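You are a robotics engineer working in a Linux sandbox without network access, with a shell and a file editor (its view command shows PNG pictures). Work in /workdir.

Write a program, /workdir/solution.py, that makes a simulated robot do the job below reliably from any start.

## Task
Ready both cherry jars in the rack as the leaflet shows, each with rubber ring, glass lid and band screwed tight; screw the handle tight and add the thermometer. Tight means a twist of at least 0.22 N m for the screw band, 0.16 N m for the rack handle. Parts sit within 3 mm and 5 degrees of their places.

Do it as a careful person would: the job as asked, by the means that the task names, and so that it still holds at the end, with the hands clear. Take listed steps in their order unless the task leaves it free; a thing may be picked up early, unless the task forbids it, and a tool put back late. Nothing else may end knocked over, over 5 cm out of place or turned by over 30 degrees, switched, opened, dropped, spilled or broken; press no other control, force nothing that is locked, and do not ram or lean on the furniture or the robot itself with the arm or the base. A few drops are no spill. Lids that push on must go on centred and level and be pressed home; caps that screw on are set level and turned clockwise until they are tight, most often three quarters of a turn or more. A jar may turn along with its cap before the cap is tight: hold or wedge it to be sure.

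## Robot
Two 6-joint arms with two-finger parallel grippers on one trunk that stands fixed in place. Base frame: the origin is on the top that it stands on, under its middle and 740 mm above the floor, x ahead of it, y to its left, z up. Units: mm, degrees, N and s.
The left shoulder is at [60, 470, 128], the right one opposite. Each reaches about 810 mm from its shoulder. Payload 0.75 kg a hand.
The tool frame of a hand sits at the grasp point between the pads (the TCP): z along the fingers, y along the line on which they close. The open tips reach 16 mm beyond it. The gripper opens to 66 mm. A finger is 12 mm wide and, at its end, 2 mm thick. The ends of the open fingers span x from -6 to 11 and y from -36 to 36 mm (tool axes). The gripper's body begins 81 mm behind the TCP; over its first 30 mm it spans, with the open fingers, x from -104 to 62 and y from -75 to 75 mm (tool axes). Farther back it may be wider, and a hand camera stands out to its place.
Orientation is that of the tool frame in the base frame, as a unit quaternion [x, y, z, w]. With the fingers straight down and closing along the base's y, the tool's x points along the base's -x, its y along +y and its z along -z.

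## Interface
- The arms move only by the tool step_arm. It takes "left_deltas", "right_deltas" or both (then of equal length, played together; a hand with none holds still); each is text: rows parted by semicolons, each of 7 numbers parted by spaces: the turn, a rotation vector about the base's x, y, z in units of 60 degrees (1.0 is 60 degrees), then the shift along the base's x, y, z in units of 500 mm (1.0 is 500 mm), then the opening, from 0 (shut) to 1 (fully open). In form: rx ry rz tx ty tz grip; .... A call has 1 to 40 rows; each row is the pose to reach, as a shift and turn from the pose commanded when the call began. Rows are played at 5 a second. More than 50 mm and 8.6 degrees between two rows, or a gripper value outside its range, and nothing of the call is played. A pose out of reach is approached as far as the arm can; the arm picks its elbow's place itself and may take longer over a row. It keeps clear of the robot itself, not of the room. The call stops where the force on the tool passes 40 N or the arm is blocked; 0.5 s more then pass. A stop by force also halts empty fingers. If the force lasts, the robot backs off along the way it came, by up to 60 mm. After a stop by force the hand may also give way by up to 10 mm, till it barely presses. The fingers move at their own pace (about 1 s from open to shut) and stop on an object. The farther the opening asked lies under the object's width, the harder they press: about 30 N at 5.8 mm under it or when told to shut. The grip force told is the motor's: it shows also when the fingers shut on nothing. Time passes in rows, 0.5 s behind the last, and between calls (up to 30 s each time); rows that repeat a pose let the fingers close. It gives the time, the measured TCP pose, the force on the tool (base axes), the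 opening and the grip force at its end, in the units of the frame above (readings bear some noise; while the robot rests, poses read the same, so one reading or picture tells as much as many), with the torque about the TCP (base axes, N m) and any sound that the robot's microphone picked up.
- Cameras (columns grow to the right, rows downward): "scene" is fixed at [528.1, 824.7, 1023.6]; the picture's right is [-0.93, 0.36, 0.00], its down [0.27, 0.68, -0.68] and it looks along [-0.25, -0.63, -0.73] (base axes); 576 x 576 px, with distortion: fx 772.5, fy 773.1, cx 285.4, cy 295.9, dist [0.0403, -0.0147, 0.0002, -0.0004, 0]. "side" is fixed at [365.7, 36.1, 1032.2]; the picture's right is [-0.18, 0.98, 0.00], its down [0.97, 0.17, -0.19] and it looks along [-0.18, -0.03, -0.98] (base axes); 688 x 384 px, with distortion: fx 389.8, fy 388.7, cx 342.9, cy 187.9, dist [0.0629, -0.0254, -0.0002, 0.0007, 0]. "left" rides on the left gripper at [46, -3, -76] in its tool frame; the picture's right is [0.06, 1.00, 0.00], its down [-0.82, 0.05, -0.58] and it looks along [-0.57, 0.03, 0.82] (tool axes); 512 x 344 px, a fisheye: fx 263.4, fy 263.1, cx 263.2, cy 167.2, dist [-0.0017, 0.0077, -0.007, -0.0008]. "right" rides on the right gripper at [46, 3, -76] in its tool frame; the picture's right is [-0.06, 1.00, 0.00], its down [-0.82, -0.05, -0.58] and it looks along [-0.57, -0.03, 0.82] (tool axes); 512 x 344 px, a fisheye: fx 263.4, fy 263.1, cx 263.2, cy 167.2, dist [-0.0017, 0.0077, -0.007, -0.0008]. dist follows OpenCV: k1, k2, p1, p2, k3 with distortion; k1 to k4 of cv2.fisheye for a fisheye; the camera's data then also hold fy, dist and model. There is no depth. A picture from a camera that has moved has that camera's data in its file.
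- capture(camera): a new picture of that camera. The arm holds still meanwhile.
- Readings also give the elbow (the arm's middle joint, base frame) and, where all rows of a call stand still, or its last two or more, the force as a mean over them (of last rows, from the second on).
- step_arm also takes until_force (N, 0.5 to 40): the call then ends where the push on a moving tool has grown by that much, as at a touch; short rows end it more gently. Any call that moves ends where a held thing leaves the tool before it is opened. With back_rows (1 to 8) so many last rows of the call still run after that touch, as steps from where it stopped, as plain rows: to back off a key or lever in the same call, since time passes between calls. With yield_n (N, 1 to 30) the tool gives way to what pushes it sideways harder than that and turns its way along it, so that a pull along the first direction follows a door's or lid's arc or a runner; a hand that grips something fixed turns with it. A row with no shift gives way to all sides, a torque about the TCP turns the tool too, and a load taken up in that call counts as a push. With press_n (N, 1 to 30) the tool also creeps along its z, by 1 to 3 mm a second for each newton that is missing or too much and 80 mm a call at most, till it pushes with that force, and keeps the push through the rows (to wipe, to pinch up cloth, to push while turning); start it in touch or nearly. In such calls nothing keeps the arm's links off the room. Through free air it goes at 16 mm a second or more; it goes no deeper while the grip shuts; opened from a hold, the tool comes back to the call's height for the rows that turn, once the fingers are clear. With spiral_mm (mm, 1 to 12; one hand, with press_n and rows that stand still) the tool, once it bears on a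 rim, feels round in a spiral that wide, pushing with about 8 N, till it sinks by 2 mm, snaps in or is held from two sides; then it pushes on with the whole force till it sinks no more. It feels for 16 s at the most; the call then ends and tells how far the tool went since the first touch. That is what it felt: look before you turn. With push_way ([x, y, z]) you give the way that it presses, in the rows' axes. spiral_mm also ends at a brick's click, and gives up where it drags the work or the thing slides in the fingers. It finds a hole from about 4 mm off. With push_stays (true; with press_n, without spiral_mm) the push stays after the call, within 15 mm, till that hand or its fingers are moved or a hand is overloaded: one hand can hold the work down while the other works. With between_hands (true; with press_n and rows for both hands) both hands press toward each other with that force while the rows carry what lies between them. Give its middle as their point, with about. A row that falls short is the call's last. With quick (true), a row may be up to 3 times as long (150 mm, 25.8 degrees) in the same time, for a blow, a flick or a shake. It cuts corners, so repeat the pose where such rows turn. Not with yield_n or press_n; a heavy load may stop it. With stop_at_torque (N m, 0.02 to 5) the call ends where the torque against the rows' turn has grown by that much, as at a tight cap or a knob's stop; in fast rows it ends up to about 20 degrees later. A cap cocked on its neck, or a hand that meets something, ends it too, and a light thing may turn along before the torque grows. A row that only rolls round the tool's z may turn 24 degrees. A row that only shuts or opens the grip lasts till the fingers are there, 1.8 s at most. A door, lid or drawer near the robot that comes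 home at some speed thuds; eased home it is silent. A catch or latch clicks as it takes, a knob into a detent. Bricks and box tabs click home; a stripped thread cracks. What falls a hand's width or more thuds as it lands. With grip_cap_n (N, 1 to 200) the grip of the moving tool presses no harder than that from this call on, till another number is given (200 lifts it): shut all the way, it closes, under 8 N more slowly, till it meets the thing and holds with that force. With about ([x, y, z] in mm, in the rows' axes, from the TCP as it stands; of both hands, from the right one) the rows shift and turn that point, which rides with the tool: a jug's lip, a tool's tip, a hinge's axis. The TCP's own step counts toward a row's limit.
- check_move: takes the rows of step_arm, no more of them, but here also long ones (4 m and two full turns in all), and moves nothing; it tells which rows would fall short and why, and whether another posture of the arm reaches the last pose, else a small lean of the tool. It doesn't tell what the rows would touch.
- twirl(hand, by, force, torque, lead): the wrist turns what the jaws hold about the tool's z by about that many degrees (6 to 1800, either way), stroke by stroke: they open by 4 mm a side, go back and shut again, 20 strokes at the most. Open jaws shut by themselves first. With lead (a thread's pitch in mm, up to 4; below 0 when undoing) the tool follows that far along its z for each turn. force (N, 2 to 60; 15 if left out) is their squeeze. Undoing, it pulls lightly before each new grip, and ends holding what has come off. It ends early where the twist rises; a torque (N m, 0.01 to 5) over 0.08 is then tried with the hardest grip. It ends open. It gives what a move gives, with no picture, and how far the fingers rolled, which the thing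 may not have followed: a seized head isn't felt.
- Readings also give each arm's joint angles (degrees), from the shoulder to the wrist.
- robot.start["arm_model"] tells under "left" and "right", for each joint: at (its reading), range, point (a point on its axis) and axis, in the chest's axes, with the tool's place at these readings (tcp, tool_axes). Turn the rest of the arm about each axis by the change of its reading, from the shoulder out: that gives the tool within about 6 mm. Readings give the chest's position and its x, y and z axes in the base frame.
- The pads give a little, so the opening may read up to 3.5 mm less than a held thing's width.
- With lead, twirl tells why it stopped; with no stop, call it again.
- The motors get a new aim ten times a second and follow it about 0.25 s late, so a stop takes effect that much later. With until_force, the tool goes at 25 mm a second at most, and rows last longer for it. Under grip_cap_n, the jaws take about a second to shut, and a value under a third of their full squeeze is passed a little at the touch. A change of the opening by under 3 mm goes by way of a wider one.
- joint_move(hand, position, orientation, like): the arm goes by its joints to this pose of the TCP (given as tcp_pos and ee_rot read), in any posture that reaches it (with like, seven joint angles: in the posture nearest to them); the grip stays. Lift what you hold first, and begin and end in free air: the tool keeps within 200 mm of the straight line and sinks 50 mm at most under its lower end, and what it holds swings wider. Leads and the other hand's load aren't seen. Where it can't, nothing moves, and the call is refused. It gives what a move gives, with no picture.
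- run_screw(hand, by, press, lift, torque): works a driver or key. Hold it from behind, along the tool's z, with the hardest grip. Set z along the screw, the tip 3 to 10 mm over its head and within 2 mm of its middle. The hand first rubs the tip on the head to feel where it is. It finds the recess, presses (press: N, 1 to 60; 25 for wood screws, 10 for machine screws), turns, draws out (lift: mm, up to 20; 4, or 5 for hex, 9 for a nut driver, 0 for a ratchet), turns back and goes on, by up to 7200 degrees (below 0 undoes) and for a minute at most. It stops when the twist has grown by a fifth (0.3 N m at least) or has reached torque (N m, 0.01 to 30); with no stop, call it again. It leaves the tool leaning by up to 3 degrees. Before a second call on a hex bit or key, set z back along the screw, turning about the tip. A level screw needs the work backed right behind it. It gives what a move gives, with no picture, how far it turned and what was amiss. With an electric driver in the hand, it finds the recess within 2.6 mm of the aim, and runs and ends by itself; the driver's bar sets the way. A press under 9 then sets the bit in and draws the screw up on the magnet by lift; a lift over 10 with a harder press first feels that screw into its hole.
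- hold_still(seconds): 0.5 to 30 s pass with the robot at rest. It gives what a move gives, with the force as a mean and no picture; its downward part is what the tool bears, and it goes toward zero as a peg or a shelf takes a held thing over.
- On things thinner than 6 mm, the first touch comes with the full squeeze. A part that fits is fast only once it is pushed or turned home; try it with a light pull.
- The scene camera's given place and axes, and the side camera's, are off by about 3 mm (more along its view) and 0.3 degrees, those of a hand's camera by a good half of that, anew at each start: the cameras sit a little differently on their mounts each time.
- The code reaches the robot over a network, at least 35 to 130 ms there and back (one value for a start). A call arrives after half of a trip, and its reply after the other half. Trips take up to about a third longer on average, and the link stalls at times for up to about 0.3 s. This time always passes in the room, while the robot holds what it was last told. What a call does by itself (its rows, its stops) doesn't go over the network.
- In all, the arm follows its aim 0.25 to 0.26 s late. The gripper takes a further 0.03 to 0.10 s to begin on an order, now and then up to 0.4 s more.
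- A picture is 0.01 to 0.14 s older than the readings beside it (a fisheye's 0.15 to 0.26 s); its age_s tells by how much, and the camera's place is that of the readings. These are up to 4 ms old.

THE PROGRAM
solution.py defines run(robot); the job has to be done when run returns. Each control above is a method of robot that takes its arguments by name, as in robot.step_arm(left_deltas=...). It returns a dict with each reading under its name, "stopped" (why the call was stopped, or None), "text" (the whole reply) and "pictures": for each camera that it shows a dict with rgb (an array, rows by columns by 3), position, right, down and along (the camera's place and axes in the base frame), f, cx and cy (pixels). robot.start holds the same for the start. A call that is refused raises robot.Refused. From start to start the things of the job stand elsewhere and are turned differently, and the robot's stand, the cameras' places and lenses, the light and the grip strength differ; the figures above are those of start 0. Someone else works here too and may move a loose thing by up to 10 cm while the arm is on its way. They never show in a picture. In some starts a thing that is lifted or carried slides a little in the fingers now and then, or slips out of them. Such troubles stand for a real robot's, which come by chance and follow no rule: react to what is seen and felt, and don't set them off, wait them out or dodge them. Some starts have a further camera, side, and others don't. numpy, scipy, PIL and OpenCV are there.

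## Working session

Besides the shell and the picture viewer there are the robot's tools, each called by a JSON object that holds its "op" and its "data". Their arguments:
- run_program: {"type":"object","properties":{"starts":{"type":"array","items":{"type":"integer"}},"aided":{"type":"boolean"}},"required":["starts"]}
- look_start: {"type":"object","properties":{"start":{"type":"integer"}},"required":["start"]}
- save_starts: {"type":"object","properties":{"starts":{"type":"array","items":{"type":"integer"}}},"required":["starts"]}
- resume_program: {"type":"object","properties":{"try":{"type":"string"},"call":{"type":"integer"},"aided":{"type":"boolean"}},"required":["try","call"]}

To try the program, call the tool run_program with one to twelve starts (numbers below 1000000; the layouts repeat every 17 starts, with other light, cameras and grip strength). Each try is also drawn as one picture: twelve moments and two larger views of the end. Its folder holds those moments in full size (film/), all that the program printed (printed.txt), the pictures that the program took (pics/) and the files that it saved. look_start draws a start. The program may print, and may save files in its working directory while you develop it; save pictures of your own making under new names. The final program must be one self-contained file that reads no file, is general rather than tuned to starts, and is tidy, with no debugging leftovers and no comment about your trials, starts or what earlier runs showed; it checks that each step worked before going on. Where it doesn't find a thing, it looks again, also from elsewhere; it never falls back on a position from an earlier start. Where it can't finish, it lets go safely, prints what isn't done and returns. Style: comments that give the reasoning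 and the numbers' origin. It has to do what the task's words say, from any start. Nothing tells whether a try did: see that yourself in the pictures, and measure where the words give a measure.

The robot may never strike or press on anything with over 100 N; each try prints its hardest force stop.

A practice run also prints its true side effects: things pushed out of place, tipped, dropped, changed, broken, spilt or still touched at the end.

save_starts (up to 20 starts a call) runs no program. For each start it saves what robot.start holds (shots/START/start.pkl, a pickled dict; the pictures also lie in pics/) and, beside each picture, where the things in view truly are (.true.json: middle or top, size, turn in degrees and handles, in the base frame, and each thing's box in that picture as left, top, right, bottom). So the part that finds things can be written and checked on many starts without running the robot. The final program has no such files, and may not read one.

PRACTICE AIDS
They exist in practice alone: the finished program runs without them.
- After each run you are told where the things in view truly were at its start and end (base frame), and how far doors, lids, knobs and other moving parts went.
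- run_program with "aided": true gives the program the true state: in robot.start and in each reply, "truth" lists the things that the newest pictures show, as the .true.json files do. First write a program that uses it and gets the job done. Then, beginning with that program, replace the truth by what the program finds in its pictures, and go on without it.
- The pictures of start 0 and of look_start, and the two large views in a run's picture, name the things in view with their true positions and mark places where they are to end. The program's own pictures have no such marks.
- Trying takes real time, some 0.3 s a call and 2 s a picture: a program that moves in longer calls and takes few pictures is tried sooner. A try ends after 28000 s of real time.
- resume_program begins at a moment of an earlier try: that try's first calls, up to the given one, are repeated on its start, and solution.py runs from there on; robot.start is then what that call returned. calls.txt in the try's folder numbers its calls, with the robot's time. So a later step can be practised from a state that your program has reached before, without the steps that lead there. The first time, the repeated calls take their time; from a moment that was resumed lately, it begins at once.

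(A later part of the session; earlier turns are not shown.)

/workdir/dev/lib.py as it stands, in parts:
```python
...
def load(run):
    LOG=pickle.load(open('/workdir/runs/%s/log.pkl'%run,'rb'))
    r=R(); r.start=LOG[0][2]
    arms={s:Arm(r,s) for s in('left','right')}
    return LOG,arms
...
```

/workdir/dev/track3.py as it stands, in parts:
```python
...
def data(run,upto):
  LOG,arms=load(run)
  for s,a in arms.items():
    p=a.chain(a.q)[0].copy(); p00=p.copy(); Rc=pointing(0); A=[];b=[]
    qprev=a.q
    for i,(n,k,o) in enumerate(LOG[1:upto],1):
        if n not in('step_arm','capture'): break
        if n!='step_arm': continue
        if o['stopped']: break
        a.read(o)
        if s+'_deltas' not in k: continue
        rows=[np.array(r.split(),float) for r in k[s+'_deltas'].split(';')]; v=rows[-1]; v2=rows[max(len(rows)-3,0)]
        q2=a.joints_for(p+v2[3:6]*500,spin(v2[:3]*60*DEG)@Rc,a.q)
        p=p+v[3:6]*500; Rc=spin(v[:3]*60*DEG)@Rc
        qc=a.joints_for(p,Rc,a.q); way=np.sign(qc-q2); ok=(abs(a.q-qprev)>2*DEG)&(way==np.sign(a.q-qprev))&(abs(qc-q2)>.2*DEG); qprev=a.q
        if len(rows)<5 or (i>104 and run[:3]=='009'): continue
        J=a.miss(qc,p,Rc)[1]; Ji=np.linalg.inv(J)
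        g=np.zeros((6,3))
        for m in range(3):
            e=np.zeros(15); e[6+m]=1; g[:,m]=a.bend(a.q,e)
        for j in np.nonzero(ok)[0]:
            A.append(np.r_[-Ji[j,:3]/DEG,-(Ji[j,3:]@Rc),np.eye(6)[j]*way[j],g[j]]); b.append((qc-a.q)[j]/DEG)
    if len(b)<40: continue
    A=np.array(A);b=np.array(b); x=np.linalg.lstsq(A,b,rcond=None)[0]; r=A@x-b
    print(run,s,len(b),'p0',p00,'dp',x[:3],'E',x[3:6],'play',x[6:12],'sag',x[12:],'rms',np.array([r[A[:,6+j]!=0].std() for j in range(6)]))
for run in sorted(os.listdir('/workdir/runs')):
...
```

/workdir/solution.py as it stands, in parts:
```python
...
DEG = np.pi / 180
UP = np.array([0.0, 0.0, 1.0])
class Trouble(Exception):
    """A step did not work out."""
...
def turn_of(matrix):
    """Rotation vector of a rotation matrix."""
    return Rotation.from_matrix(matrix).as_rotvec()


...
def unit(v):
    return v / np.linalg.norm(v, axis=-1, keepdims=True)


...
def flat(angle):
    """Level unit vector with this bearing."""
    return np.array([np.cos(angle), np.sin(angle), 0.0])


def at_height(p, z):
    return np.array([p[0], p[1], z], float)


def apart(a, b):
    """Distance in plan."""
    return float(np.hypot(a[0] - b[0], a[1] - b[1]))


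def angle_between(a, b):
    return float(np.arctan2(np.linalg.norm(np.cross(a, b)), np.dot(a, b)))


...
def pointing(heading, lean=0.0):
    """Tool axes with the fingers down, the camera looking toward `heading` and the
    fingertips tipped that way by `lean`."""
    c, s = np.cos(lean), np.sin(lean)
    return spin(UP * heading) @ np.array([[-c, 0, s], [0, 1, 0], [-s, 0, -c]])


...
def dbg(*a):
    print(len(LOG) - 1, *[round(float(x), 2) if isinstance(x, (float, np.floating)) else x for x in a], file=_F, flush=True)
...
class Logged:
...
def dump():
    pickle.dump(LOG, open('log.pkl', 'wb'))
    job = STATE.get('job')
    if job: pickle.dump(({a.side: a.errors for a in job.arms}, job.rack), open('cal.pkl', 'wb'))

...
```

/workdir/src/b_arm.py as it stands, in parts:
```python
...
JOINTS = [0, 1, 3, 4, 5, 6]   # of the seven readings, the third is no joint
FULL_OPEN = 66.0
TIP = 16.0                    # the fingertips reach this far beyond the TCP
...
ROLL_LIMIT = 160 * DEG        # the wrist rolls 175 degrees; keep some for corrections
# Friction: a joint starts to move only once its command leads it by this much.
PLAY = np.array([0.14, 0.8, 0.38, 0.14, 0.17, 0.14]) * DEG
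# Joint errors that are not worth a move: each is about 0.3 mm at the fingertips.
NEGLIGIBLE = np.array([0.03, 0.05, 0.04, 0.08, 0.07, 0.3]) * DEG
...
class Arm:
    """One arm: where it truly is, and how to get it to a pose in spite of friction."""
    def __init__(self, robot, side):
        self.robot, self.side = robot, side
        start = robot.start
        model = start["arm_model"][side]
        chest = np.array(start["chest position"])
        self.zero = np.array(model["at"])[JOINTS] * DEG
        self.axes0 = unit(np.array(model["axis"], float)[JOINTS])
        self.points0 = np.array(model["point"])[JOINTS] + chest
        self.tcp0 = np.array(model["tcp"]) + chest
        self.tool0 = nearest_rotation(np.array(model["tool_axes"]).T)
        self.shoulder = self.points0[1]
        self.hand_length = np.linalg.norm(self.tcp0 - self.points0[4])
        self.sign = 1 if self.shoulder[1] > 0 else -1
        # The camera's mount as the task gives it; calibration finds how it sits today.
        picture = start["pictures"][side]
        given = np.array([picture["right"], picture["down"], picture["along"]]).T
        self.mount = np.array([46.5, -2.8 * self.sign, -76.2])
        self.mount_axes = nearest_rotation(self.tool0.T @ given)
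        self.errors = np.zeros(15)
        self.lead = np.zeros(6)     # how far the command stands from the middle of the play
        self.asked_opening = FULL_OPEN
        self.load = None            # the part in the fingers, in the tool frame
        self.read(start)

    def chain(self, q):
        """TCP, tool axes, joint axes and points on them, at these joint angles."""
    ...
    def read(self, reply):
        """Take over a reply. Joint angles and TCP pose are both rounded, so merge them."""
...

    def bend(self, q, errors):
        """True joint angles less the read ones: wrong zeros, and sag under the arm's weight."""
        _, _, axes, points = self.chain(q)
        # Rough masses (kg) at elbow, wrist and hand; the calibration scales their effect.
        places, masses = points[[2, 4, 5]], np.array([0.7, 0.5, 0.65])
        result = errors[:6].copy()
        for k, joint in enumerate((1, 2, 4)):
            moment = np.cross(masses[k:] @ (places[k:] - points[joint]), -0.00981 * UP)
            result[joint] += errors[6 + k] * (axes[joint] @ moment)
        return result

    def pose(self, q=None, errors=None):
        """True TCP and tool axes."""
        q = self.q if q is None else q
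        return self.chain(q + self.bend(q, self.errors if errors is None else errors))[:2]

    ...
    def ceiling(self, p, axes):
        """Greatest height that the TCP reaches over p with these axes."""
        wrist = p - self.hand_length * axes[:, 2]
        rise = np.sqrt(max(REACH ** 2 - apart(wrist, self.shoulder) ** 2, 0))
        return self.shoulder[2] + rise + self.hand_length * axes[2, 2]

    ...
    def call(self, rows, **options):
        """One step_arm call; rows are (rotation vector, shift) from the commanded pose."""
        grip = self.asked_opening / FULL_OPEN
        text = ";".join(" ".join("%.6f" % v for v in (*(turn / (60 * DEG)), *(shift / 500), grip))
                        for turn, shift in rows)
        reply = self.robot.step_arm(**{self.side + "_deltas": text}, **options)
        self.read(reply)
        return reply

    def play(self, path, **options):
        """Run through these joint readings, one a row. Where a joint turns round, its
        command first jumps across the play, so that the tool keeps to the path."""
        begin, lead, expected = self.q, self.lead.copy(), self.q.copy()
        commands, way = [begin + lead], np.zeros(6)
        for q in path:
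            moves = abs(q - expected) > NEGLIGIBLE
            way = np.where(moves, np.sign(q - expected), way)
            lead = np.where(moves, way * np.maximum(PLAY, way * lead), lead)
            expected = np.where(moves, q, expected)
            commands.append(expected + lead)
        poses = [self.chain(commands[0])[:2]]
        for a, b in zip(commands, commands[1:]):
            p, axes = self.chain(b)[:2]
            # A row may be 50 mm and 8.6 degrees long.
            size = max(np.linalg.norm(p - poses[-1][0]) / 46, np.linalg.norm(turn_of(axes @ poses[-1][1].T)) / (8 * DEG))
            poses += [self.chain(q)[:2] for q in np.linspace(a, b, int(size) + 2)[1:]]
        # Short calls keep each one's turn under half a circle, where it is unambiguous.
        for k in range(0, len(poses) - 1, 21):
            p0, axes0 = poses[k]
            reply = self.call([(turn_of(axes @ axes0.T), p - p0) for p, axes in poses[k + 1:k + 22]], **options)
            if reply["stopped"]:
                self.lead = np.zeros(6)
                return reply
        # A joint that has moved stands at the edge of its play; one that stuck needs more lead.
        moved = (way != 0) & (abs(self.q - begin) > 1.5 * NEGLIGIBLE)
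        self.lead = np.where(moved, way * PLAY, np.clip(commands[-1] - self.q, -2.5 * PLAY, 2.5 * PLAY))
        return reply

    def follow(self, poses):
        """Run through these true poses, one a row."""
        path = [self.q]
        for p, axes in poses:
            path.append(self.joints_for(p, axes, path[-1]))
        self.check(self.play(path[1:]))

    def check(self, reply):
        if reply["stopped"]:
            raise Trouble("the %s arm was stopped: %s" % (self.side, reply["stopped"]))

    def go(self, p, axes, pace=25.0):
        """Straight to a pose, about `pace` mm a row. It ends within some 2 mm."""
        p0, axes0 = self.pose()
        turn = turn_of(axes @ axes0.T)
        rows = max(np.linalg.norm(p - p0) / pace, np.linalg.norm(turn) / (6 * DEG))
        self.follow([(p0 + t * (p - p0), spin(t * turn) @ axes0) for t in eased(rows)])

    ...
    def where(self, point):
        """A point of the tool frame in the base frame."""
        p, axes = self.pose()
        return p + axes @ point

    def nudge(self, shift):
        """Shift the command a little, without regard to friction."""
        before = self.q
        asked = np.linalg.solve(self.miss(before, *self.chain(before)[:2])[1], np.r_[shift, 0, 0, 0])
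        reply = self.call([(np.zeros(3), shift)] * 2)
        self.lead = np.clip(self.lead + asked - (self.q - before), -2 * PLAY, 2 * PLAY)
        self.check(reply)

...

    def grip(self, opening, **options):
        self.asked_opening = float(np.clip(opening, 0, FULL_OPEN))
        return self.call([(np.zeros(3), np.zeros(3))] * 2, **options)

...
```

```bash
cd /workdir; cat > dev/an5.py <<'E'
import pickle,glob,numpy as np,sys
np.set_printoptions(precision=2,suppress=True,linewidth=200)
R=[r for f in glob.glob('/workdir/runs/%s_*/res.pkl'%sys.argv[1]) for r in pickle.load(open(f,'rb'))]
for m in sorted({r[1] for r in R}):
    O=[r[2] for r in R if r[1]==m]
    row=[]
    for h in (19,10,7,4,1):
        e=np.array([[np.interp(-h,-o[:,0],o[:,k]) for k in (1,2)] for o in O]); row.append('h%d r%.2f t%.2f max%.1f'%(h,*np.sqrt((e**2).mean(0)),np.hypot(*e.T).max()))
    print(m,len(O),' | '.join(row),'calls %.1f'%np.mean([len(o)-1 for o in O]),'endz',np.array([np.mean([o[-1,0] for o in O]),min(o[-1,0] for o in O)]),'tilt',np.array([np.mean([o[-1,3] for o in O]),max(o[-1,3] for o in O)]))
E
python3 dev/an5.py 012; cut -c1-220 runs/012_start0/dev.txt
```

```text
0 20 h19 r1.41 t0.99 max3.1 | h10 r1.07 t0.79 max3.9 | h7 r0.96 t0.72 max3.7 | h4 r0.94 t0.70 max3.4 | h1 r0.89 t0.64 max3.1 calls 6.0 endz [-1.11 -6.66] tilt [0.54 1.63]
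1 20 h19 r1.17 t1.06 max2.7 | h10 r0.50 t0.69 max1.6 | h7 r0.40 t0.56 max1.6 | h4 r0.48 t0.48 max1.3 | h1 r0.43 t0.41 max1.4 calls 6.5 endz [-1.41 -8.89] tilt [0.68 2.  ]
2 20 h19 r1.07 t0.70 max2.3 | h10 r1.03 t0.52 max3.3 | h7 r0.90 t0.44 max2.4 | h4 r1.06 t0.41 max2.6 | h1 r1.06 t0.41 max2.5 calls 6.2 endz [-0.93 -5.49] tilt [0.7  1.66]
3 20 h19 r1.15 t1.36 max3.5 | h10 r0.53 t0.64 max1.7 | h7 r0.48 t0.51 max1.4 | h4 r0.49 t0.44 max1.3 | h1 r0.64 t0.35 max1.7 calls 4.9 endz [-1.41 -5.35] tilt [0.47 1.  ]
4 20 h19 r0.82 t1.27 max3.6 | h10 r0.85 t0.61 max2.3 | h7 r0.85 t0.60 max2.5 | h4 r0.94 t0.48 max2.7 | h1 r1.20 t0.40 max2.9 calls 5.0 endz [-1.39 -6.59] tilt [0.68 1.12]
12 400 1 18.5 1.9 -1.0 | 13.7 -0.0 -1.4 | 11.3 -0.4 -0.7 | 9.4 0.1 0.2 | 6.2 0.4 0.1 | 3.9 -0.2 0.2 | 1.0 0.2 0.2 | -0.8 -0.6 0.2 tilt 0.62
21 400 3 20.0 1.6 1.9 | 16.8 0.6 1.1 | 14.1 -0.4 -1.0 | 11.2 -0.0 -0.7 | 7.7 0.6 -0.7 | 4.5 0.3 0.1 | -0.8 -0.7 0.3 tilt 0.14
29 400 4 19.4 0.1 -0.2 | 17.1 -0.5 -0.4 | 14.0 -0.3 -0.6 | 9.3 -1.8 0.1 | 4.4 -1.9 0.2 | 0.2 -1.8 -0.0 tilt 0.56
39 400 0 19.8 -0.4 0.3 | 16.8 0.2 0.5 | 15.0 0.2 0.4 | 11.8 0.5 0.5 | 8.6 0.0 0.5 | 5.6 0.1 0.5 | 2.5 -0.6 0.2 | 0.3 0.1 0.6 tilt 0.25
51 400 2 19.9 0.8 -0.1 | 16.4 -0.3 -0.2 | 15.9 1.1 -0.4 | 13.7 0.7 -0.3 | 11.3 0.6 -0.1 | 9.4 0.9 -0.3 | 7.5 1.4 -0.0 | 3.7 0.3 0.1 | 3.7 1.5 0.1 | 0.6 1.0 0.2 tilt 1.49
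62 470 0 20.5 2.2 0.5 | 18.1 2.7 0.3 | 14.7 2.1 0.4 | 10.9 1.0 0.5 | 7.7 0.2 0.4 | 3.8 -0.5 0.4 | 1.6 -0.1 -0.1 | 1.4 0.1 -0.2 | -1.4 -0.2 -0.3 tilt 0.4
71 470 4 18.6 -1.4 1.3 | 16.8 -0.8 1.4 | 14.0 -0.7 0.2 | 9.2 0.4 -0.0 | 6.4 0.8 0.4 | 2.8 -0.0 0.2 | -1.3 -0.2 0.2 tilt 0.17
83 470 1 19.5 0.9 -1.2 | 17.6 1.7 -0.9 | 16.0 0.7 -0.0 | 13.1 -0.0 0.9 | 10.6 0.1 0.9 | 7.7 0.1 0.7 | 4.1 -0.8 -0.2 | 1.9 -0.7 -0.3 | 1.4 -0.3 -0.3 | -0.7 -0.0 -0.2 tilt 0.47
93 470 2 19.0 -0.2 0.8 | 15.8 0.2 0.1 | 13.5 1.1 0.1 | 10.5 1.3 0.1 | 6.5 0.2 -0.3 | 5.0 1.4 -0.4 | 2.2 2.2 -0.4 | -0.8 0.7 -0.6 tilt 0.16
101 470 3 19.6 -0.1 0.9 | 17.6 -0.1 0.6 | 12.3 -0.5 0.2 | 8.5 -0.6 0.2 | 2.3 -1.5 0.2 | -2.5 -2.3 -0.1 tilt 0.55
109 530 4 17.0 -1.1 -0.0 | 13.5 -1.6 0.2 | 11.6 -0.2 0.3 | 7.4 -0.4 0.5 | 3.2 0.0 0.2 | -6.6 -1.8 0.4 tilt 0.91
118 530 2 20.2 -0.7 -1.0 | 15.6 -0.9 -1.1 | 11.6 1.0 -0.0 | 7.2 0.9 -0.0 | 4.5 1.5 -0.8 | 3.2 1.3 0.8 | -4.0 -0.6 -0.1 tilt 0.96
127 530 1 17.4 -0.6 -1.1 | 16.3 0.3 -1.1 | 10.8 1.3 -0.9 | 7.9 0.7 -0.2 | 1.7 -1.6 -0.1 | 0.6 0.7 -0.1 | -1.7 0.5 0.3 tilt 0.7
134 530 0 19.5 0.8 -0.3 | 17.9 2.2 -0.6 | 13.2 1.6 -0.6 | 5.8 0.9 -0.5 | -1.2 -0.2 -0.4 tilt 0.78
141 530 3 19.2 -0.0 -1.3 | 13.3 0.1 -0.3 | 6.9 -0.1 0.5 | 3.1 0.4 0.4 | -0.7 -0.8 0.5 tilt 0.69
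147 600 3 13.2 -0.5 -0.3 | 6.9 -0.0 -1.2 | 2.1 -0.3 -0.7 | -0.9 -0.1 -0.4 tilt 0.58
153 600 4 18.7 1.1 0.3 | 4.8 0.4 -0.4 | 2.5 -0.6 -0.5 | -1.2 -0.3 1.2 tilt 0.91
159 600 1 8.3 0.5 -0.7 | 3.0 -0.6 -0.5 | 5.4 0.2 -0.6 | -8.9 -0.3 0.2 tilt 2.0
167 600 2 10.3 -0.1 1.1 | 8.4 -0.9 0.3 | 6.3 1.2 0.6 | 2.6 1.1 0.3 | 1.5 1.8 -0.7 | -3.3 0.2 -0.7 tilt 1.04
174 600 0 12.8 0.9 0.9 | 7.2 -0.4 -0.5 | 6.0 0.1 -0.3 | 2.3 0.1 -0.5 | 0.6 0.5 -0.1 tilt 0.63
184 440 2 20.1 2.7 -0.8 | 17.3 1.6 2.6 | 12.9 -0.4 1.1 | 11.7 0.6 0.9 | 8.5 0.7 0.6 | 5.0 -0.5 -1.5 | 1.3 0.0 -0.5 | -1.8 0.1 -0.3 tilt 0.69
194 440 1 19.4 1.0 -0.9 | 15.0 0.1 -0.3 | 12.4 0.6 0.1 | 7.2 -0.0 -0.0 | 4.4 -0.2 0.1 | 2.3 -0.4 0.3 | 1.1 0.3 0.3 | -0.8 0.1 0.3 tilt 0.39
203 440 0 17.7 0.8 -0.6 | 15.1 0.6 -1.0 | 10.8 -0.4 -0.9 | 7.1 -0.6 -1.0 | 4.4 -0.8 -1.0 | 2.9 1.0 -0.7 | -1.3 -0.2 -0.4 tilt 0.24
211 440 4 18.5 -0.3 -1.4 | 15.5 -0.5 0.5 | 11.6 -1.1 0.9 | 8.0 -0.8 0.9 | 3.9 -0.3 0.8 | -0.0 -2.4 -0.8 tilt 0.49
219 440 3 17.9 3.3 0.4 | 13.9 1.2 0.4 | 9.7 -0.5 0.1 | 6.4 -0.1 0.4 | 3.8 -1.2 -0.3 | -3.7 -0.6 -0.3 tilt 0.38
```

```bash
cd /workdir; sed -e 's/np.eye(6)\[j\]\*way\[j\],g\[j\]\])/np.eye(6)[j]*way[j],g[j],abs(g[j])*way[j]]); G.append(g[j])/' -e "s/A=\[\];b=\[\]/A=[];b=[];G=[]/" -e "s/'p0',p00,'dp',x\[:3\],'E',x\[3:6\],//" -e "s/'sag',x\[12:\]/'sag',x[12:15],'perload',x[15:],'load',[(abs(np.array(G)[:,m])[np.array(G)[:,m]!=0].min().round(1),abs(np.array(G)[:,m]).max().round(1)) for m in range(2)]/" dev/track3.py > dev/track4.py; python3 dev/track4.py | sed 's/np.float64//g' | cut -c1-220
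```

```text
005_start2 left 135 play [ 0.18  0.56 -0.13  0.2   0.37  0.33] sag [-0.24 -0.12 -0.64] perload [ 0.12  0.24 -0.57] load [((0.1), (6.8)), ((3.1), (3.5))] rms [0.18 0.22 0.3  0.18 0.27 0.24]
005_start2 right 136 play [0.24 0.51 1.53 0.22 0.2  0.29] sag [-0.21 -0.07 -0.48] perload [ 0.11 -0.32  0.44] load [((1.0), (6.4)), ((3.1), (3.4))] rms [0.14 0.16 0.22 0.08 0.15 0.19]
005_start9 left 133 play [0.22 0.5  2.39 0.23 0.19 0.27] sag [-0.22 -0.08 -1.55] perload [ 0.12 -0.56  1.45] load [((1.8), (7.0)), ((3.1), (3.4))] rms [0.15 0.18 0.27 0.1  0.17 0.22]
005_start9 right 138 play [0.2  0.59 0.68 0.17 0.26 0.33] sag [-0.23 -0.05  0.03] perload [ 0.11 -0.03  0.71] load [((1.9), (6.6)), ((3.0), (3.5))] rms [0.19 0.22 0.28 0.16 0.16 0.22]
007_start2 left 166 play [ 0.19  0.58 -0.21  0.29  0.38  0.41] sag [-0.22 -0.06 -0.95] perload [0.1  0.25 0.07] load [((0.8), (8.9)), ((2.6), (3.9))] rms [0.17 0.18 0.25 0.17 0.18 0.27]
007_start2 right 84 play [0.1  0.64 1.17 0.44 0.23 0.29] sag [-0.06 -0.25 -0.9 ] perload [-0.01 -0.19  0.4 ] load [((2.0), (4.1)), ((3.2), (3.9))] rms [0.16 0.1  0.13 0.26 0.12 0.23]
009_start2 left 89 play [ 0.21  0.63 -1.44  0.14  0.28  0.28] sag [-0.2  -0.15 -0.28] perload [ 0.09  0.6  -0.  ] load [((1.6), (6.8)), ((3.2), (3.6))] rms [0.15 0.15 0.21 0.1  0.17 0.15]
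009_start2 right 91 play [0.22 0.4  1.73 0.1  0.4  0.23] sag [-0.23 -0.14  0.12] perload [ 0.15 -0.34 -0.19] load [((1.6), (6.3)), ((3.2), (3.6))] rms [0.18 0.11 0.2  0.17 0.16 0.18]
```

```bash
cd /workdir; python3 - <<'E'
s=open('src/b_arm.py').read()
s=s.replace('''# Friction: a joint starts to move only once its command leads it by this much.
PLAY = np.array([0.14, 0.8, 0.38, 0.14, 0.17, 0.14]) * DEG
''','''# From commands against readings in free air: a joint starts to move only once its command
# leads it by its play, which grows with its load, and its load drags it off the command.
PLAY = np.array([0.16, 0.5, 0.48, 0.14, 0.2, 0.18]) * DEG
PLAY_PER_NM = np.array([0, 0.1, 0, 0, 0, 0]) * DEG
DRAG_PER_NM = np.array([0, 0.22, 0.1, 0, 0.5, 0]) * DEG
''')
s=s.replace('''        self.lead = np.zeros(6)     # how far the command stands from the middle of the play
''','''        self.lead = np.zeros(6)     # where each command stands in its joint's play, -1 to 1
''')
a=s.index('    def bend(self'); b=s.index('    def pose(self')
s=s[:a]+'''    def weights(self, q):
        """The arm's weight on shoulder, elbow and wrist (N m), from rough masses (kg) at
        elbow, wrist and hand. The fitted factors that go with it make up for their errors."""
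        _, _, axes, points = self.chain(q)
        places, masses = points[[2, 4, 5]], np.array([0.7, 0.5, 0.65])
        result = np.zeros(6)
        for k, joint in enumerate(LOADED):
            result[joint] = axes[joint] @ np.cross(masses[k:] @ (places[k:] - points[joint]), -0.00981 * UP)
        return result

    def bend(self, q, errors):
        """True joint angles less the read ones: wrong zeros, and sag under the arm's weight."""
        result = errors[:6].copy()
        result[LOADED] += errors[6:9] * self.weights(q)[LOADED]
        return result

    def play_at(self, q):
        return PLAY + PLAY_PER_NM * abs(self.weights(q))

    def command(self, q, lead):
        """The joint angles to ask for, so that the arm stands at q with this lead."""
        return q + lead * self.play_at(q) - DRAG_PER_NM * self.weights(q)

'''+s[b:]
s=s.replace('FULL_OPEN = 66.0','LOADED = [1, 2, 4]            # shoulder, elbow and wrist bear the arm\'s weight\nFULL_OPEN = 66.0')
a=s.index('    def play(self'); b=s.index('    def follow(self')
s=s[:a]+'''    def send(self, commands):
        """Go through these joint commands, one a row; the first is the one that stands now."""
        poses = [self.chain(commands[0])[:2]]
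        for a, b in zip(commands, commands[1:]):
            p, axes = self.chain(b)[:2]
            # A row may be 50 mm and 8.6 degrees long.
            size = max(np.linalg.norm(p - poses[-1][0]) / 46, np.linalg.norm(turn_of(axes @ poses[-1][1].T)) / (8 * DEG))
            poses += [self.chain(q)[:2] for q in np.linspace(a, b, int(size) + 2)[1:]]
        # Short calls keep each one's turn under half a circle, where it is unambiguous.
        for k in range(0, len(poses) - 1, 21):
            p0, axes0 = poses[k]
            self.call([(turn_of(axes @ axes0.T), p - p0) for p, axes in poses[k + 1:k + 22]])

    def play(self, path):
        """Run through these joint readings, one a row. Where a joint turns round, its
        command first jumps across the play, so that the tool keeps to the path."""
        begin, lead, expected, way = self.q, self.lead, self.q, np.zeros(6)
        commands = [self.command(begin, lead)]
        for q in path:
            moves = abs(q - expected) > NEGLIGIBLE
            way = np.where(moves, np.sign(q - expected), way)
            lead = np.where(moves, way * np.maximum(1, way * lead), lead)
            expected = np.where(moves, q, expected)
            commands.append(self.command(expected, lead))
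        self.send(commands)
        # A joint that has moved stands at the edge of its play; one that stuck needs more lead.
        moved = (way != 0) & (abs(self.q - begin) > 1.5 * NEGLIGIBLE)
        self.lead = np.where(moved, way, np.clip(lead + (expected - self.q) / self.play_at(self.q), -2.5, 2.5))

    def nudge(self, step, lead=None):
        """Add a small step to the joints' commands, after setting their lead if one is given."""
        begin, lead = self.q, self.lead if lead is None else lead
        self.send([self.command(begin, self.lead)] + [self.command(begin + step, lead)] * 2)
        self.lead = np.clip(lead + (begin + step - self.q) / self.play_at(self.q), -2, 2)

'''+s[b:]
s=s.replace('''        self.check(self.play(path[1:]))

    def check(self, reply):
        if reply["stopped"]:
            raise Trouble("the %s arm was stopped: %s" % (self.side, reply["stopped"]))
''','''        self.play(path[1:])
''')
s=s.replace('''        self.read(reply)
        return reply

    def send''','''        self.read(reply)
        if reply["stopped"]:
            self.lead = np.zeros(6)
            raise Trouble("the %s arm was stopped: %s" % (self.side, reply["stopped"]))
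        return reply

    def send''')
a=s.index('    def nudge(self, shift)'); b=s.index('    def grip(self')
s=s[:a]+'''    def descent(self, point):
        """Joint steps that let a point of the tool down by 1 mm, and the wrist's steps that
        shift it by 1 mm along x and y."""
        _, _, axes, points = self.chain(self.q)
        jacobian = np.vstack([np.cross(axes, self.where(point) - points).T, axes.T])
        fall = np.linalg.solve(jacobian, np.r_[-UP, 0, 0, 0])
        # The shoulder moves in jerks. Under a forearm that is about level, it can stay at rest.
        if unit(points[4] - points[2])[2] > LEVEL:
            fall = np.zeros(6)
            fall[2:5] = np.linalg.solve(jacobian[:3, 2:5], -UP)
        steer = np.zeros((6, 2))
        steer[3:5] = np.linalg.pinv(jacobian[:2, 3:5])
        return fall, steer

    def lower(self, point, goal, slack=0.0, step=3.0):
        """Let a point of the tool down onto `goal` in short steps. The wrist, which has the
        least play, steers it to within `slack` mm of the plumb line. False if something stops it."""
        owed = 0.0      # descent that was asked for and has not come
        for count in range(40):
            now = self.where(point)
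            left, off = now[2] - goal[2], apart(now, goal)
            if left < 0.7:
                return True
            down = min(step, 0.75 * left + 0.4)
            fall, steer = self.descent(point)
            lead = self.lead.copy()
            if count == 0:
                lead[1:3] = 0.9 * np.sign(fall[1:3])
            self.nudge(down * fall + steer @ (goal - now)[:2] * 0.8 * max(1 - slack / max(off, 1e-6), 0), lead)
            # In free air friction swallows up to half of a step.
            owed = max(owed + down - 2.5 * max(now[2] - self.where(point)[2], 0), 0)
            dbg('   lower', self.where(point) - goal, 'owed %.1f' % owed, self.force)
            if owed > 6:
                self.nudge(-0.6 * owed * fall)
                return False
        return False

'''+s[b:]
s=s.replace('# Joint errors that are not worth','LEVEL = -0.14\n# Joint errors that are not worth')
open('src/b_arm.py','w').write(s)
E
cat > src/x6.py <<'E'

def run(robot):
    global dbg, LEVEL
    robot = Logged(robot)
    try:
        arm = Arm(robot, 'right'); L = Arm(robot, 'left')
        L.go(np.array([260, 450, 260.]), pointing(0))
        res = []; out = []; old = dbg
        rng = np.random.default_rng(int(robot.start['left_tcp_pos'][1] * 10))
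        for D, lean, roll, hold, z in ((260, 0, 0, 12, 60), (400, 0, 30, 12, 60), (400, 0, 0, 12, 130), (470, 0, 50, 12, 130), (530, 0, 0, 12, 130), (560, 8, 0, 12, 130), (600, 16, -30, 12, 130), (660, 32, 0, 12, 130), (460, 0, -70, 150, 180)):
            for mode, LEVEL in ((0, -0.14), (1, -0.3), (2, -0.14)):
                b = (0 if z < 100 else 35) * DEG; axes = pointing(b + roll * DEG, lean * DEG); point = np.array([0, 0, hold * 1.0])
                tcp = at_height(arm.shoulder + D * flat(b), z)
                away = at_height(arm.shoulder + rng.uniform(330, 420) * flat(b + rng.choice([-1, 1]) * 0.2), tcp[2] + 45)
                if not res: arm.go(at_height(away, 260), axes)
                arm.go(away, axes)
                goal = tcp + axes @ point
                top = tcp + (22 if mode < 2 else 50) * UP; top[2] = min(top[2], arm.ceiling(top, axes))
                arm.go(top, axes)
                if mode == 2: arm.go(tcp + 22 * UP, axes, 16)
                out = []
                def note(*a):
                    now = arm.where(point); e = now - goal; radial = flat(b)
                    out.append((e[2], e @ radial, e @ np.cross(UP, radial), angle_between(arm.pose()[1][:, 2], axes[:, 2]) / DEG, float(a[2][5:]) if a else 0))
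                note(); dbg = note; arm.lower(point, goal); dbg = old
                o = np.array(out); res.append((D, mode, o))
                dbg(D, z, mode, ' | '.join('%.1f %.1f %.1f' % tuple(r[:3]) for r in o), 'tilt', o[-1, 3], 'owed', o[:, 4].max())
        pickle.dump(res, open('res.pkl', 'wb'))
    except Exception:
        traceback.print_exc()
E
cat src/{a_head,b_arm,c_view,d_calib,e_parts,f_plan,dev_log,x6}.py > solution.py; python3 -m py_compile solution.py
```

```text
(no output)
```

{"op": "run_program", "data": {"starts": [14,16,6], "aided": true}}

```text
start 14: the program ran to its end; ended at 384 s after 271 calls; force stops 0; side effects: none; picture: runs/013_start14/film.png
truly, at the start (base frame, mm): boiler rack middle [211.0, 12.0, 22.0], turned 60.0 degrees; open jar of cherries middle [102.0, -197.0, 53.0], turned 80.0 degrees; rubber ring middle [271.0, -283.0, 18.0], turned 104.0 degrees; glass lid middle [298.0, 190.0, 6.0], turned 99.0 degrees; open jar of cherries middle [27.0, -309.0, 53.0], turned 74.0 degrees; rubber ring middle [251.0, -205.0, 18.0], turned 104.0 degrees; glass lid middle [309.0, 285.0, 6.0], turned 96.0 degrees; bottling thermometer middle [13.0, 220.0, 82.0], turned 109.0 degrees; screw band middle [150.0, 183.0, 14.0], turned 98.0 degrees; screw band middle [140.0, 268.0, 14.0], turned 89.0 degrees; rack handle middle [38.0, 144.0, 88.0], turned 109.0 degrees; ring board middle [261.0, -244.0, 8.0], turned 104.0 degrees; handle holder middle [26.0, 182.0, 20.0], turned 109.0 degrees
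truly, at the end (base frame, mm): boiler rack middle [211.0, 12.0, 22.0], turned 60.0 degrees; open jar of cherries middle [102.0, -197.0, 53.0], turned 80.0 degrees; rubber ring middle [271.0, -283.0, 18.0], turned 104.0 degrees; glass lid middle [298.0, 190.0, 6.0], turned 99.0 degrees; open jar of cherries middle [27.0, -309.0, 53.0], turned 74.0 degrees; rubber ring middle [251.0, -205.0, 18.0], turned 104.0 degrees; glass lid middle [309.0, 285.0, 6.0], turned 96.0 degrees; bottling thermometer middle [13.0, 220.0, 82.0], turned 109.0 degrees; screw band middle [150.0, 183.0, 14.0], turned 98.0 degrees; screw band middle [140.0, 268.0, 14.0], turned 89.0 degrees; rack handle middle [38.0, 144.0, 88.0], turned 109.0 degrees; ring board middle [261.0, -244.0, 8.0], turned 104.0 degrees; handle holder middle [26.0, 182.0, 20.0], turned 109.0 degrees

start 16: the program ran to its end; ended at 374 s after 274 calls; force stops 0; side effects: none; picture: runs/013_start16/film.png
truly, at the start (base frame, mm): boiler rack middle [137.0, 45.0, 22.0], turned 95.0 degrees; open jar of cherries middle [60.0, -127.0, 53.0], turned 111.0 degrees; rubber ring middle [224.0, -284.0, 18.0], turned 109.0 degrees; glass lid middle [293.0, 229.0, 6.0], turned 82.0 degrees; open jar of cherries middle [49.0, -268.0, 53.0], turned 83.0 degrees; rubber ring middle [198.0, -209.0, 18.0], turned 109.0 degrees; glass lid middle [207.0, 337.0, 6.0], turned 92.0 degrees; bottling thermometer middle [-12.0, 260.0, 82.0], turned 96.0 degrees; screw band middle [145.0, 208.0, 14.0], turned 99.0 degrees; screw band middle [83.0, 322.0, 14.0], turned 106.0 degrees; rack handle middle [-3.0, 180.0, 88.0], turned 96.0 degrees; ring board middle [211.0, -246.0, 8.0], turned 109.0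 degrees; handle holder middle [-7.0, 220.0, 20.0], turned 96.0 degrees
truly, at the end (base frame, mm): boiler rack middle [137.0, 45.0, 22.0], turned 95.0 degrees; open jar of cherries middle [60.0, -127.0, 53.0], turned 111.0 degrees; rubber ring middle [224.0, -284.0, 18.0], turned 109.0 degrees; glass lid middle [293.0, 229.0, 6.0], turned 82.0 degrees; open jar of cherries middle [49.0, -268.0, 53.0], turned 83.0 degrees; rubber ring middle [198.0, -209.0, 18.0], turned 109.0 degrees; glass lid middle [207.0, 337.0, 6.0], turned 92.0 degrees; bottling thermometer middle [-12.0, 260.0, 82.0], turned 96.0 degrees; screw band middle [145.0, 208.0, 14.0], turned 99.0 degrees; screw band middle [83.0, 322.0, 14.0], turned 106.0 degrees; rack handle middle [-3.0, 180.0, 88.0], turned 96.0 degrees; ring board middle [211.0, -246.0, 8.0], turned 109.0 degrees; handle holder middle [-7.0, 220.0, 20.0], turned 96.0 degrees

start 6: the program ran to its end; ended at 348 s after 251 calls; force stops 0; side effects: none; picture: runs/013_start6/film.png
truly, at the start (base frame, mm): boiler rack middle [135.0, 9.0, 22.0], turned 80.0 degrees; open jar of cherries middle [115.0, -174.0, 53.0], turned 68.0 degrees; rubber ring middle [293.0, -219.0, 18.0], turned 98.0 degrees; glass lid middle [308.0, 43.0, 6.0], turned 66.0 degrees; open jar of cherries middle [132.0, -336.0, 53.0], turned 109.0 degrees; rubber ring middle [282.0, -140.0, 18.0], turned 98.0 degrees; glass lid middle [336.0, 235.0, 6.0], turned 86.0 degrees; bottling thermometer middle [74.0, 287.0, 82.0], turned 105.0 degrees; screw band middle [178.0, 188.0, 14.0], turned 86.0 degrees; screw band middle [247.0, 278.0, 14.0], turned 106.0 degrees; rack handle middle [95.0, 210.0, 88.0], turned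 105.0 degrees; ring board middle [287.0, -179.0, 8.0], turned 98.0 degrees; handle holder middle [85.0, 248.0, 20.0], turned 105.0 degrees
truly, at the end (base frame, mm): boiler rack middle [135.0, 9.0, 22.0], turned 80.0 degrees; open jar of cherries middle [115.0, -174.0, 53.0], turned 68.0 degrees; rubber ring middle [293.0, -219.0, 18.0], turned 98.0 degrees; glass lid middle [308.0, 43.0, 6.0], turned 66.0 degrees; open jar of cherries middle [132.0, -336.0, 53.0], turned 109.0 degrees; rubber ring middle [282.0, -140.0, 18.0], turned 98.0 degrees; glass lid middle [336.0, 235.0, 6.0], turned 86.0 degrees; bottling thermometer middle [74.0, 287.0, 82.0], turned 105.0 degrees; screw band middle [178.0, 188.0, 14.0], turned 86.0 degrees; screw band middle [247.0, 278.0, 14.0], turned 106.0 degrees; rack handle middle [95.0, 210.0, 88.0], turned 105.0 degrees; ring board middle [287.0, -179.0, 8.0], turned 98.0 degrees; handle holder middle [85.0, 248.0, 20.0], turned 105.0 degrees
```

```bash
cd /workdir; python3 dev/an5.py 013; cut -c1-200 runs/013_start14/dev.txt; cat runs/013_start*/printed.txt; awk '{print $2,$3,$4,$5,$6,$7}' runs/013_start16/dev.txt | tr '\n' ';'
```

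```text
0 27 h19 r1.14 t0.85 max2.6 | h10 r0.56 t0.48 max1.8 | h7 r0.42 t0.42 max1.1 | h4 r0.64 t0.31 max1.3 | h1 r0.44 t0.35 max1.0 calls 7.1 endz [-0.67 -3.65] tilt [0.49 0.99]
1 27 h19 r0.91 t0.93 max3.6 | h10 r0.55 t0.53 max2.1 | h7 r0.51 t0.45 max2.0 | h4 r0.43 t0.33 max1.2 | h1 r0.48 t0.32 max1.2 calls 7.3 endz [-0.87 -5.18] tilt [0.71 1.89]
2 27 h19 r0.70 t0.59 max1.9 | h10 r0.52 t0.51 max1.9 | h7 r0.42 t0.59 max1.9 | h4 r0.41 t0.58 max1.6 | h1 r0.39 t0.53 max1.7 calls 7.7 endz [-0.4  -3.94] tilt [0.65 1.67]
13 260 60 0 22.8 0.2 0.9 | 20.5 -0.6 1.5 | 17.0 -0.1 0.2 | 14.3 -0.3 0.4 | 11.7 -0.8 0.5 | 8.2 0.6 -0.2 | 4.9 -0.0 -0.4 | 2.4 -0.8 -0.2 | -0.1 0.5 -0.1 tilt 0.68 owed 0.0
23 260 60 1 19.8 1.6 0.8 | 17.1 -0.7 1.5 | 14.0 -0.0 0.2 | 11.7 0.7 -0.1 | 8.2 -0.2 -0.5 | 5.8 -0.4 -0.7 | 2.5 0.3 -0.4 | 1.0 -0.0 0.4 | -0.8 0.0 0.3 tilt 0.46 owed 0.0
34 260 60 2 23.0 -1.1 -0.5 | 20.3 -0.5 -0.2 | 17.5 -0.2 -0.2 | 14.6 0.5 -0.2 | 12.3 -0.1 -0.2 | 8.6 0.6 -0.2 | 5.8 0.2 -0.2 | 2.2 0.6 -0.1 | 0.5 -0.1 -0.1 tilt 0.2 owed 0.0
44 400 60 0 22.6 0.1 2.7 | 19.0 -1.2 -0.1 | 16.4 -0.4 -0.2 | 12.9 0.7 -0.1 | 10.2 1.2 -0.3 | 6.6 -0.5 -0.4 | 4.2 -1.2 -0.2 | 1.1 -0.2 -0.5 | -0.5 0.1 -0.5 tilt 0.35 owed 0.0
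54 400 60 1 23.0 -0.3 -0.1 | 20.0 -1.2 -1.1 | 17.2 -0.2 -0.4 | 14.5 -0.2 -0.6 | 11.4 0.5 -0.1 | 8.4 -0.5 -0.1 | 5.7 -0.2 0.1 | 1.6 -0.6 0.2 | 0.3 -0.5 0.3 tilt 0.32 owed 0.0
65 400 60 2 20.6 -1.4 1.0 | 17.6 -1.5 -0.3 | 16.3 0.6 -0.4 | 14.1 0.4 -0.4 | 11.4 1.1 -0.5 | 7.1 -0.1 0.1 | 4.0 -0.0 -0.1 | 1.2 -0.4 -0.2 | 0.4 0.0 -0.2 tilt 0.46 owed 0.0
75 400 130 0 23.2 -0.4 0.1 | 19.4 -0.6 0.9 | 17.8 -0.5 0.8 | 14.5 0.5 0.7 | 10.4 0.1 -0.6 | 7.8 0.5 -0.5 | 5.0 -0.4 -0.3 | 2.4 -0.0 1.0 | 0.2 0.5 0.6 tilt 0.12 owed 0.0
86 400 130 1 21.7 -2.2 1.6 | 18.3 -0.0 0.3 | 14.9 0.3 -0.2 | 13.6 0.3 -0.2 | 10.4 0.6 -0.8 | 6.9 -0.6 -0.9 | 5.1 0.1 0.1 | 1.6 0.4 0.1 | 0.8 0.5 0.2 | 0.3 0.6 0.2 tilt 1.89 owed 0.0
97 400 130 2 21.9 -1.2 0.5 | 18.2 0.4 0.6 | 16.4 0.7 0.7 | 13.2 -0.1 0.1 | 9.7 -0.7 0.3 | 6.9 -0.7 0.2 | 4.7 -0.1 0.2 | 1.6 0.4 0.3 | -0.5 -0.2 0.2 tilt 0.31 owed 0.0
107 470 130 0 22.1 0.4 -1.5 | 19.6 -1.4 -1.6 | 17.3 -0.4 -0.0 | 14.6 -0.6 -0.0 | 11.4 -0.2 -0.2 | 8.6 0.3 0.7 | 4.9 -0.3 0.4 | 2.6 -0.5 0.4 | 0.7 -0.3 0.4 tilt 0.99 owed 0.0
118 470 130 1 23.5 0.1 -1.2 | 20.0 -1.7 0.4 | 17.5 -0.2 0.3 | 16.5 0.3 0.4 | 12.7 -0.7 0.4 | 6.9 -0.1 0.2 | 5.2 -0.2 0.2 | 3.4 0.1 0.3 | 0.8 0.1 0.3 | -0.8 0.6 -0.0 tilt 1.34 owed 0.7
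131 470 130 2 21.6 -0.6 -1.3 | 20.7 0.4 -0.7 | 17.4 -0.2 -0.6 | 13.4 -0.4 0.3 | 12.0 0.2 0.3 | 8.1 0.3 0.0 | 5.9 0.4 -0.1 | 3.4 -0.7 -0.2 | 3.0 0.6 -0.2 | 1.3 0.6 0.0 | -1.7 -0.6 0.0 tilt 0.81 owed 1.
142 530 130 0 25.6 1.1 2.5 | 18.4 -2.1 -0.6 | 14.1 -0.5 0.1 | 14.1 -0.2 0.1 | 10.9 0.2 -0.0 | 7.7 0.3 -0.0 | 1.7 -0.8 -0.4 | 1.7 -0.4 -0.4 | 2.0 0.1 -0.3 | 0.6 0.8 -0.2 tilt 0.21 owed 3.4
152 530 130 1 24.6 0.2 2.4 | 23.3 -0.3 0.1 | 19.9 -1.3 -0.1 | 15.0 -0.1 -0.4 | 11.9 0.0 -0.7 | 8.2 0.4 -0.4 | 7.9 0.5 -0.3 | 2.3 -0.5 -0.4 | -0.3 -0.5 -0.4 tilt 0.47 owed 2.3
162 530 130 2 20.3 -0.6 0.4 | 16.8 0.1 0.8 | 12.0 -0.7 0.9 | 11.9 0.1 0.8 | 7.4 0.0 -0.2 | 1.4 -0.9 -0.3 | 1.5 -0.9 -0.3 | -1.1 0.3 0.6 tilt 0.7 owed 2.9
171 560 130 0 23.6 -1.9 -0.3 | 15.0 -1.1 0.7 | 15.1 -0.6 0.6 | 15.2 0.8 0.3 | 9.0 0.2 0.1 | 6.1 0.2 0.3 | 2.9 -0.1 0.0 | -1.6 -0.2 0.1 tilt 0.22 owed 6.0
182 560 130 1 23.2 -2.3 1.3 | 23.1 -2.0 -0.0 | 21.4 0.5 -0.5 | 16.1 -0.4 -0.5 | 15.1 0.3 -0.4 | 11.1 0.3 -0.4 | 5.2 -0.8 -0.4 | 4.5 0.2 0.5 | 2.7 0.0 0.2 | -0.1 -0.1 0.2 tilt 0.84 owed 2.7
193 560 130 2 21.7 -0.7 -0.1 | 20.5 0.3 1.1 | 20.3 0.2 0.9 | 15.1 -0.5 -0.4 | 12.7 -0.2 -0.1 | 9.6 -0.2 0.6 | 5.7 -0.1 0.7 | 2.3 0.0 0.8 | 0.3 -0.2 0.7 tilt 0.45 owed 2.5
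198 600 130 0 14.3 0.5 -0.6 | 3.6 -1.4 0.1 | 3.9 -0.9 -0.5 | -3.7 -0.5 -0.2 tilt 0.79 owed 3.0
204 600 130 1 15.0 -1.8 -1.7 | 5.5 -1.8 -0.5 | 5.6 -1.6 -0.3 | 2.8 0.1 0.8 | -3.5 0.1 0.4 tilt 0.2 owed 3.0
212 600 130 2 14.7 1.7 -0.1 | 11.0 -2.3 -0.2 | 12.5 -1.9 -0.8 | 2.2 -0.4 -1.6 | 2.4 -0.2 -1.1 | 0.3 0.7 1.4 tilt 0.94 owed 3.0
221 660 130 0 24.4 -0.3 -0.7 | 19.8 -1.2 -0.2 | 12.0 -0.6 0.4 | 11.6 -0.2 0.5 | 11.0 0.8 0.3 | 5.5 0.2 -0.3 | 4.8 0.3 -0.2 | -2.0 -0.8 0.4 tilt 0.44 owed 3.6
231 660 130 1 24.9 -0.4 -0.1 | 19.7 -1.1 1.4 | 16.8 -0.1 0.9 | 16.8 0.1 -0.9 | 12.1 0.2 -0.1 | 8.6 -0.1 -0.2 | 5.4 0.1 0.0 | 3.2 0.2 0.1 | 0.5 0.2 0.2 tilt 0.48 owed 3.0
240 660 130 2 19.5 -0.5 -0.2 | 16.5 0.9 0.2 | 11.5 -0.2 0.2 | 9.3 0.2 -0.0 | 9.0 0.2 -0.2 | 7.0 0.3 -0.3 | -0.7 -1.0 -0.2 tilt 1.11 owed 2.2
250 460 180 0 24.4 -0.0 1.9 | 21.5 -2.5 0.7 | 16.2 -0.4 -2.8 | 14.1 -0.6 -0.8 | 11.8 0.8 0.3 | 7.6 -0.4 1.0 | 3.2 -1.4 0.1 | 1.9 0.6 -0.2 | -0.8 -0.4 -0.3 tilt 0.34 owed 0.0
260 460 180 1 24.2 -1.5 1.6 | 22.4 -2.3 1.9 | 19.6 -0.4 -1.6 | 14.3 0.2 -0.0 | 13.0 0.7 -0.2 | 8.7 -0.6 -0.2 | 6.5 0.0 -0.0 | 3.8 0.4 -0.1 | 0.5 -0.0 -0.2 tilt 0.17 owed 0.0
271 460 180 2 22.5 -1.1 -0.6 | 18.1 0.7 0.9 | 15.8 -0.1 0.5 | 13.6 0.3 0.1 | 9.9 0.1 0.3 | 7.1 0.1 0.1 | 4.2 0.2 0.2 | 1.4 0.5 0.2 | -1.1 -0.6 0.1 tilt 0.49 owed 0.0
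260 60 0 22.0 0.0 0.8;260 60 1 22.8 1.8 -0.2;260 60 2 21.0 -0.9 0.4;400 60 0 21.2 -0.7 1.2;400 60 1 20.4 1.2 -0.3;400 60 2 23.0 -0.3 0.8;400 130 0 24.1 0.5 1.4;400 130 1 19.9 -1.4 0.4;400 130 2 22.4 -0.7 1.4;470 130 0 20.3 -1.6 0.3;470 130 1 21.2 0.0 -1.6;470 130 2 22.3 0.8 -0.3;530 130 0 21.0 -1.2 -0.1;530 130 1 20.6 -0.8 0.4;530 130 2 24.3 0.2 -0.6;560 130 0 21.9 -1.4 -0.6;560 130 1 21.6 -1.5 0.8;560 130 2 25.0 0.8 -0.3;600 130 0 10.2 -0.9 0.5;600 130 1 10.0 -1.2 -1.2;600 130 2 21.9 0.3 -0.6;660 130 0 21.3 -0.2 1.0;660 130 1 22.3 -1.4 0.4;660 130 2 23.3 0.9 0.6;460 180 0 20.7 -2.0 -0.7;460 180 1 19.8 -0.1 0.7;460 180 2 24.1 1.4 -1.7;
```

```bash
cd /workdir; python3 - <<'E'
s=open('src/x6.py').read()
s=s.replace("((260, 0, 0, 12, 60), (400, 0, 30, 12, 60), (400, 0, 0, 12, 130), (470, 0, 50, 12, 130), (530, 0, 0, 12, 130), (560, 8, 0, 12, 130), (600, 16, -30, 12, 130), (660, 32, 0, 12, 130), (460, 0, -70, 150, 180))","((530, 0, 0, 12, 130), (600, 18, -30, 12, 130))")
s=s.replace("pickle.dump(res, open('res.pkl', 'wb'))","pickle.dump(res, open('res.pkl', 'wb')); dump()")
open('src/x6.py','w').write(s)
E
cat src/{a_head,b_arm,c_view,d_calib,e_parts,f_plan,dev_log,x6}.py > solution.py
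```

```text
(no output)
```

{"op": "run_program", "data": {"starts": [14], "aided": true}}

```text
start 14: the program ran to its end; ended at 95 s after 62 calls; force stops 0; side effects: none; picture: runs/014_start14/film.png
truly, at the start (base frame, mm): boiler rack middle [211.0, 12.0, 22.0], turned 60.0 degrees; open jar of cherries middle [102.0, -197.0, 53.0], turned 80.0 degrees; rubber ring middle [271.0, -283.0, 18.0], turned 104.0 degrees; glass lid middle [298.0, 190.0, 6.0], turned 99.0 degrees; open jar of cherries middle [27.0, -309.0, 53.0], turned 74.0 degrees; rubber ring middle [251.0, -205.0, 18.0], turned 104.0 degrees; glass lid middle [309.0, 285.0, 6.0], turned 96.0 degrees; bottling thermometer middle [13.0, 220.0, 82.0], turned 109.0 degrees; screw band middle [150.0, 183.0, 14.0], turned 98.0 degrees; screw band middle [140.0, 268.0, 14.0], turned 89.0 degrees; rack handle middle [38.0, 144.0, 88.0], turned 109.0 degrees; ring board middle [261.0, -244.0, 8.0], turned 104.0 degrees; handle holder middle [26.0, 182.0, 20.0], turned 109.0 degrees
truly, at the end (base frame, mm): boiler rack middle [211.0, 12.0, 22.0], turned 60.0 degrees; open jar of cherries middle [102.0, -197.0, 53.0], turned 80.0 degrees; rubber ring middle [271.0, -283.0, 18.0], turned 104.0 degrees; glass lid middle [298.0, 190.0, 6.0], turned 99.0 degrees; open jar of cherries middle [27.0, -309.0, 53.0], turned 74.0 degrees; rubber ring middle [251.0, -205.0, 18.0], turned 104.0 degrees; glass lid middle [309.0, 285.0, 6.0], turned 96.0 degrees; bottling thermometer middle [13.0, 220.0, 82.0], turned 109.0 degrees; screw band middle [150.0, 183.0, 14.0], turned 98.0 degrees; screw band middle [140.0, 268.0, 14.0], turned 89.0 degrees; rack handle middle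 [38.0, 144.0, 88.0], turned 109.0 degrees; ring board middle [261.0, -244.0, 8.0], turned 104.0 degrees; handle holder middle [26.0, 182.0, 20.0], turned 109.0 degrees
```

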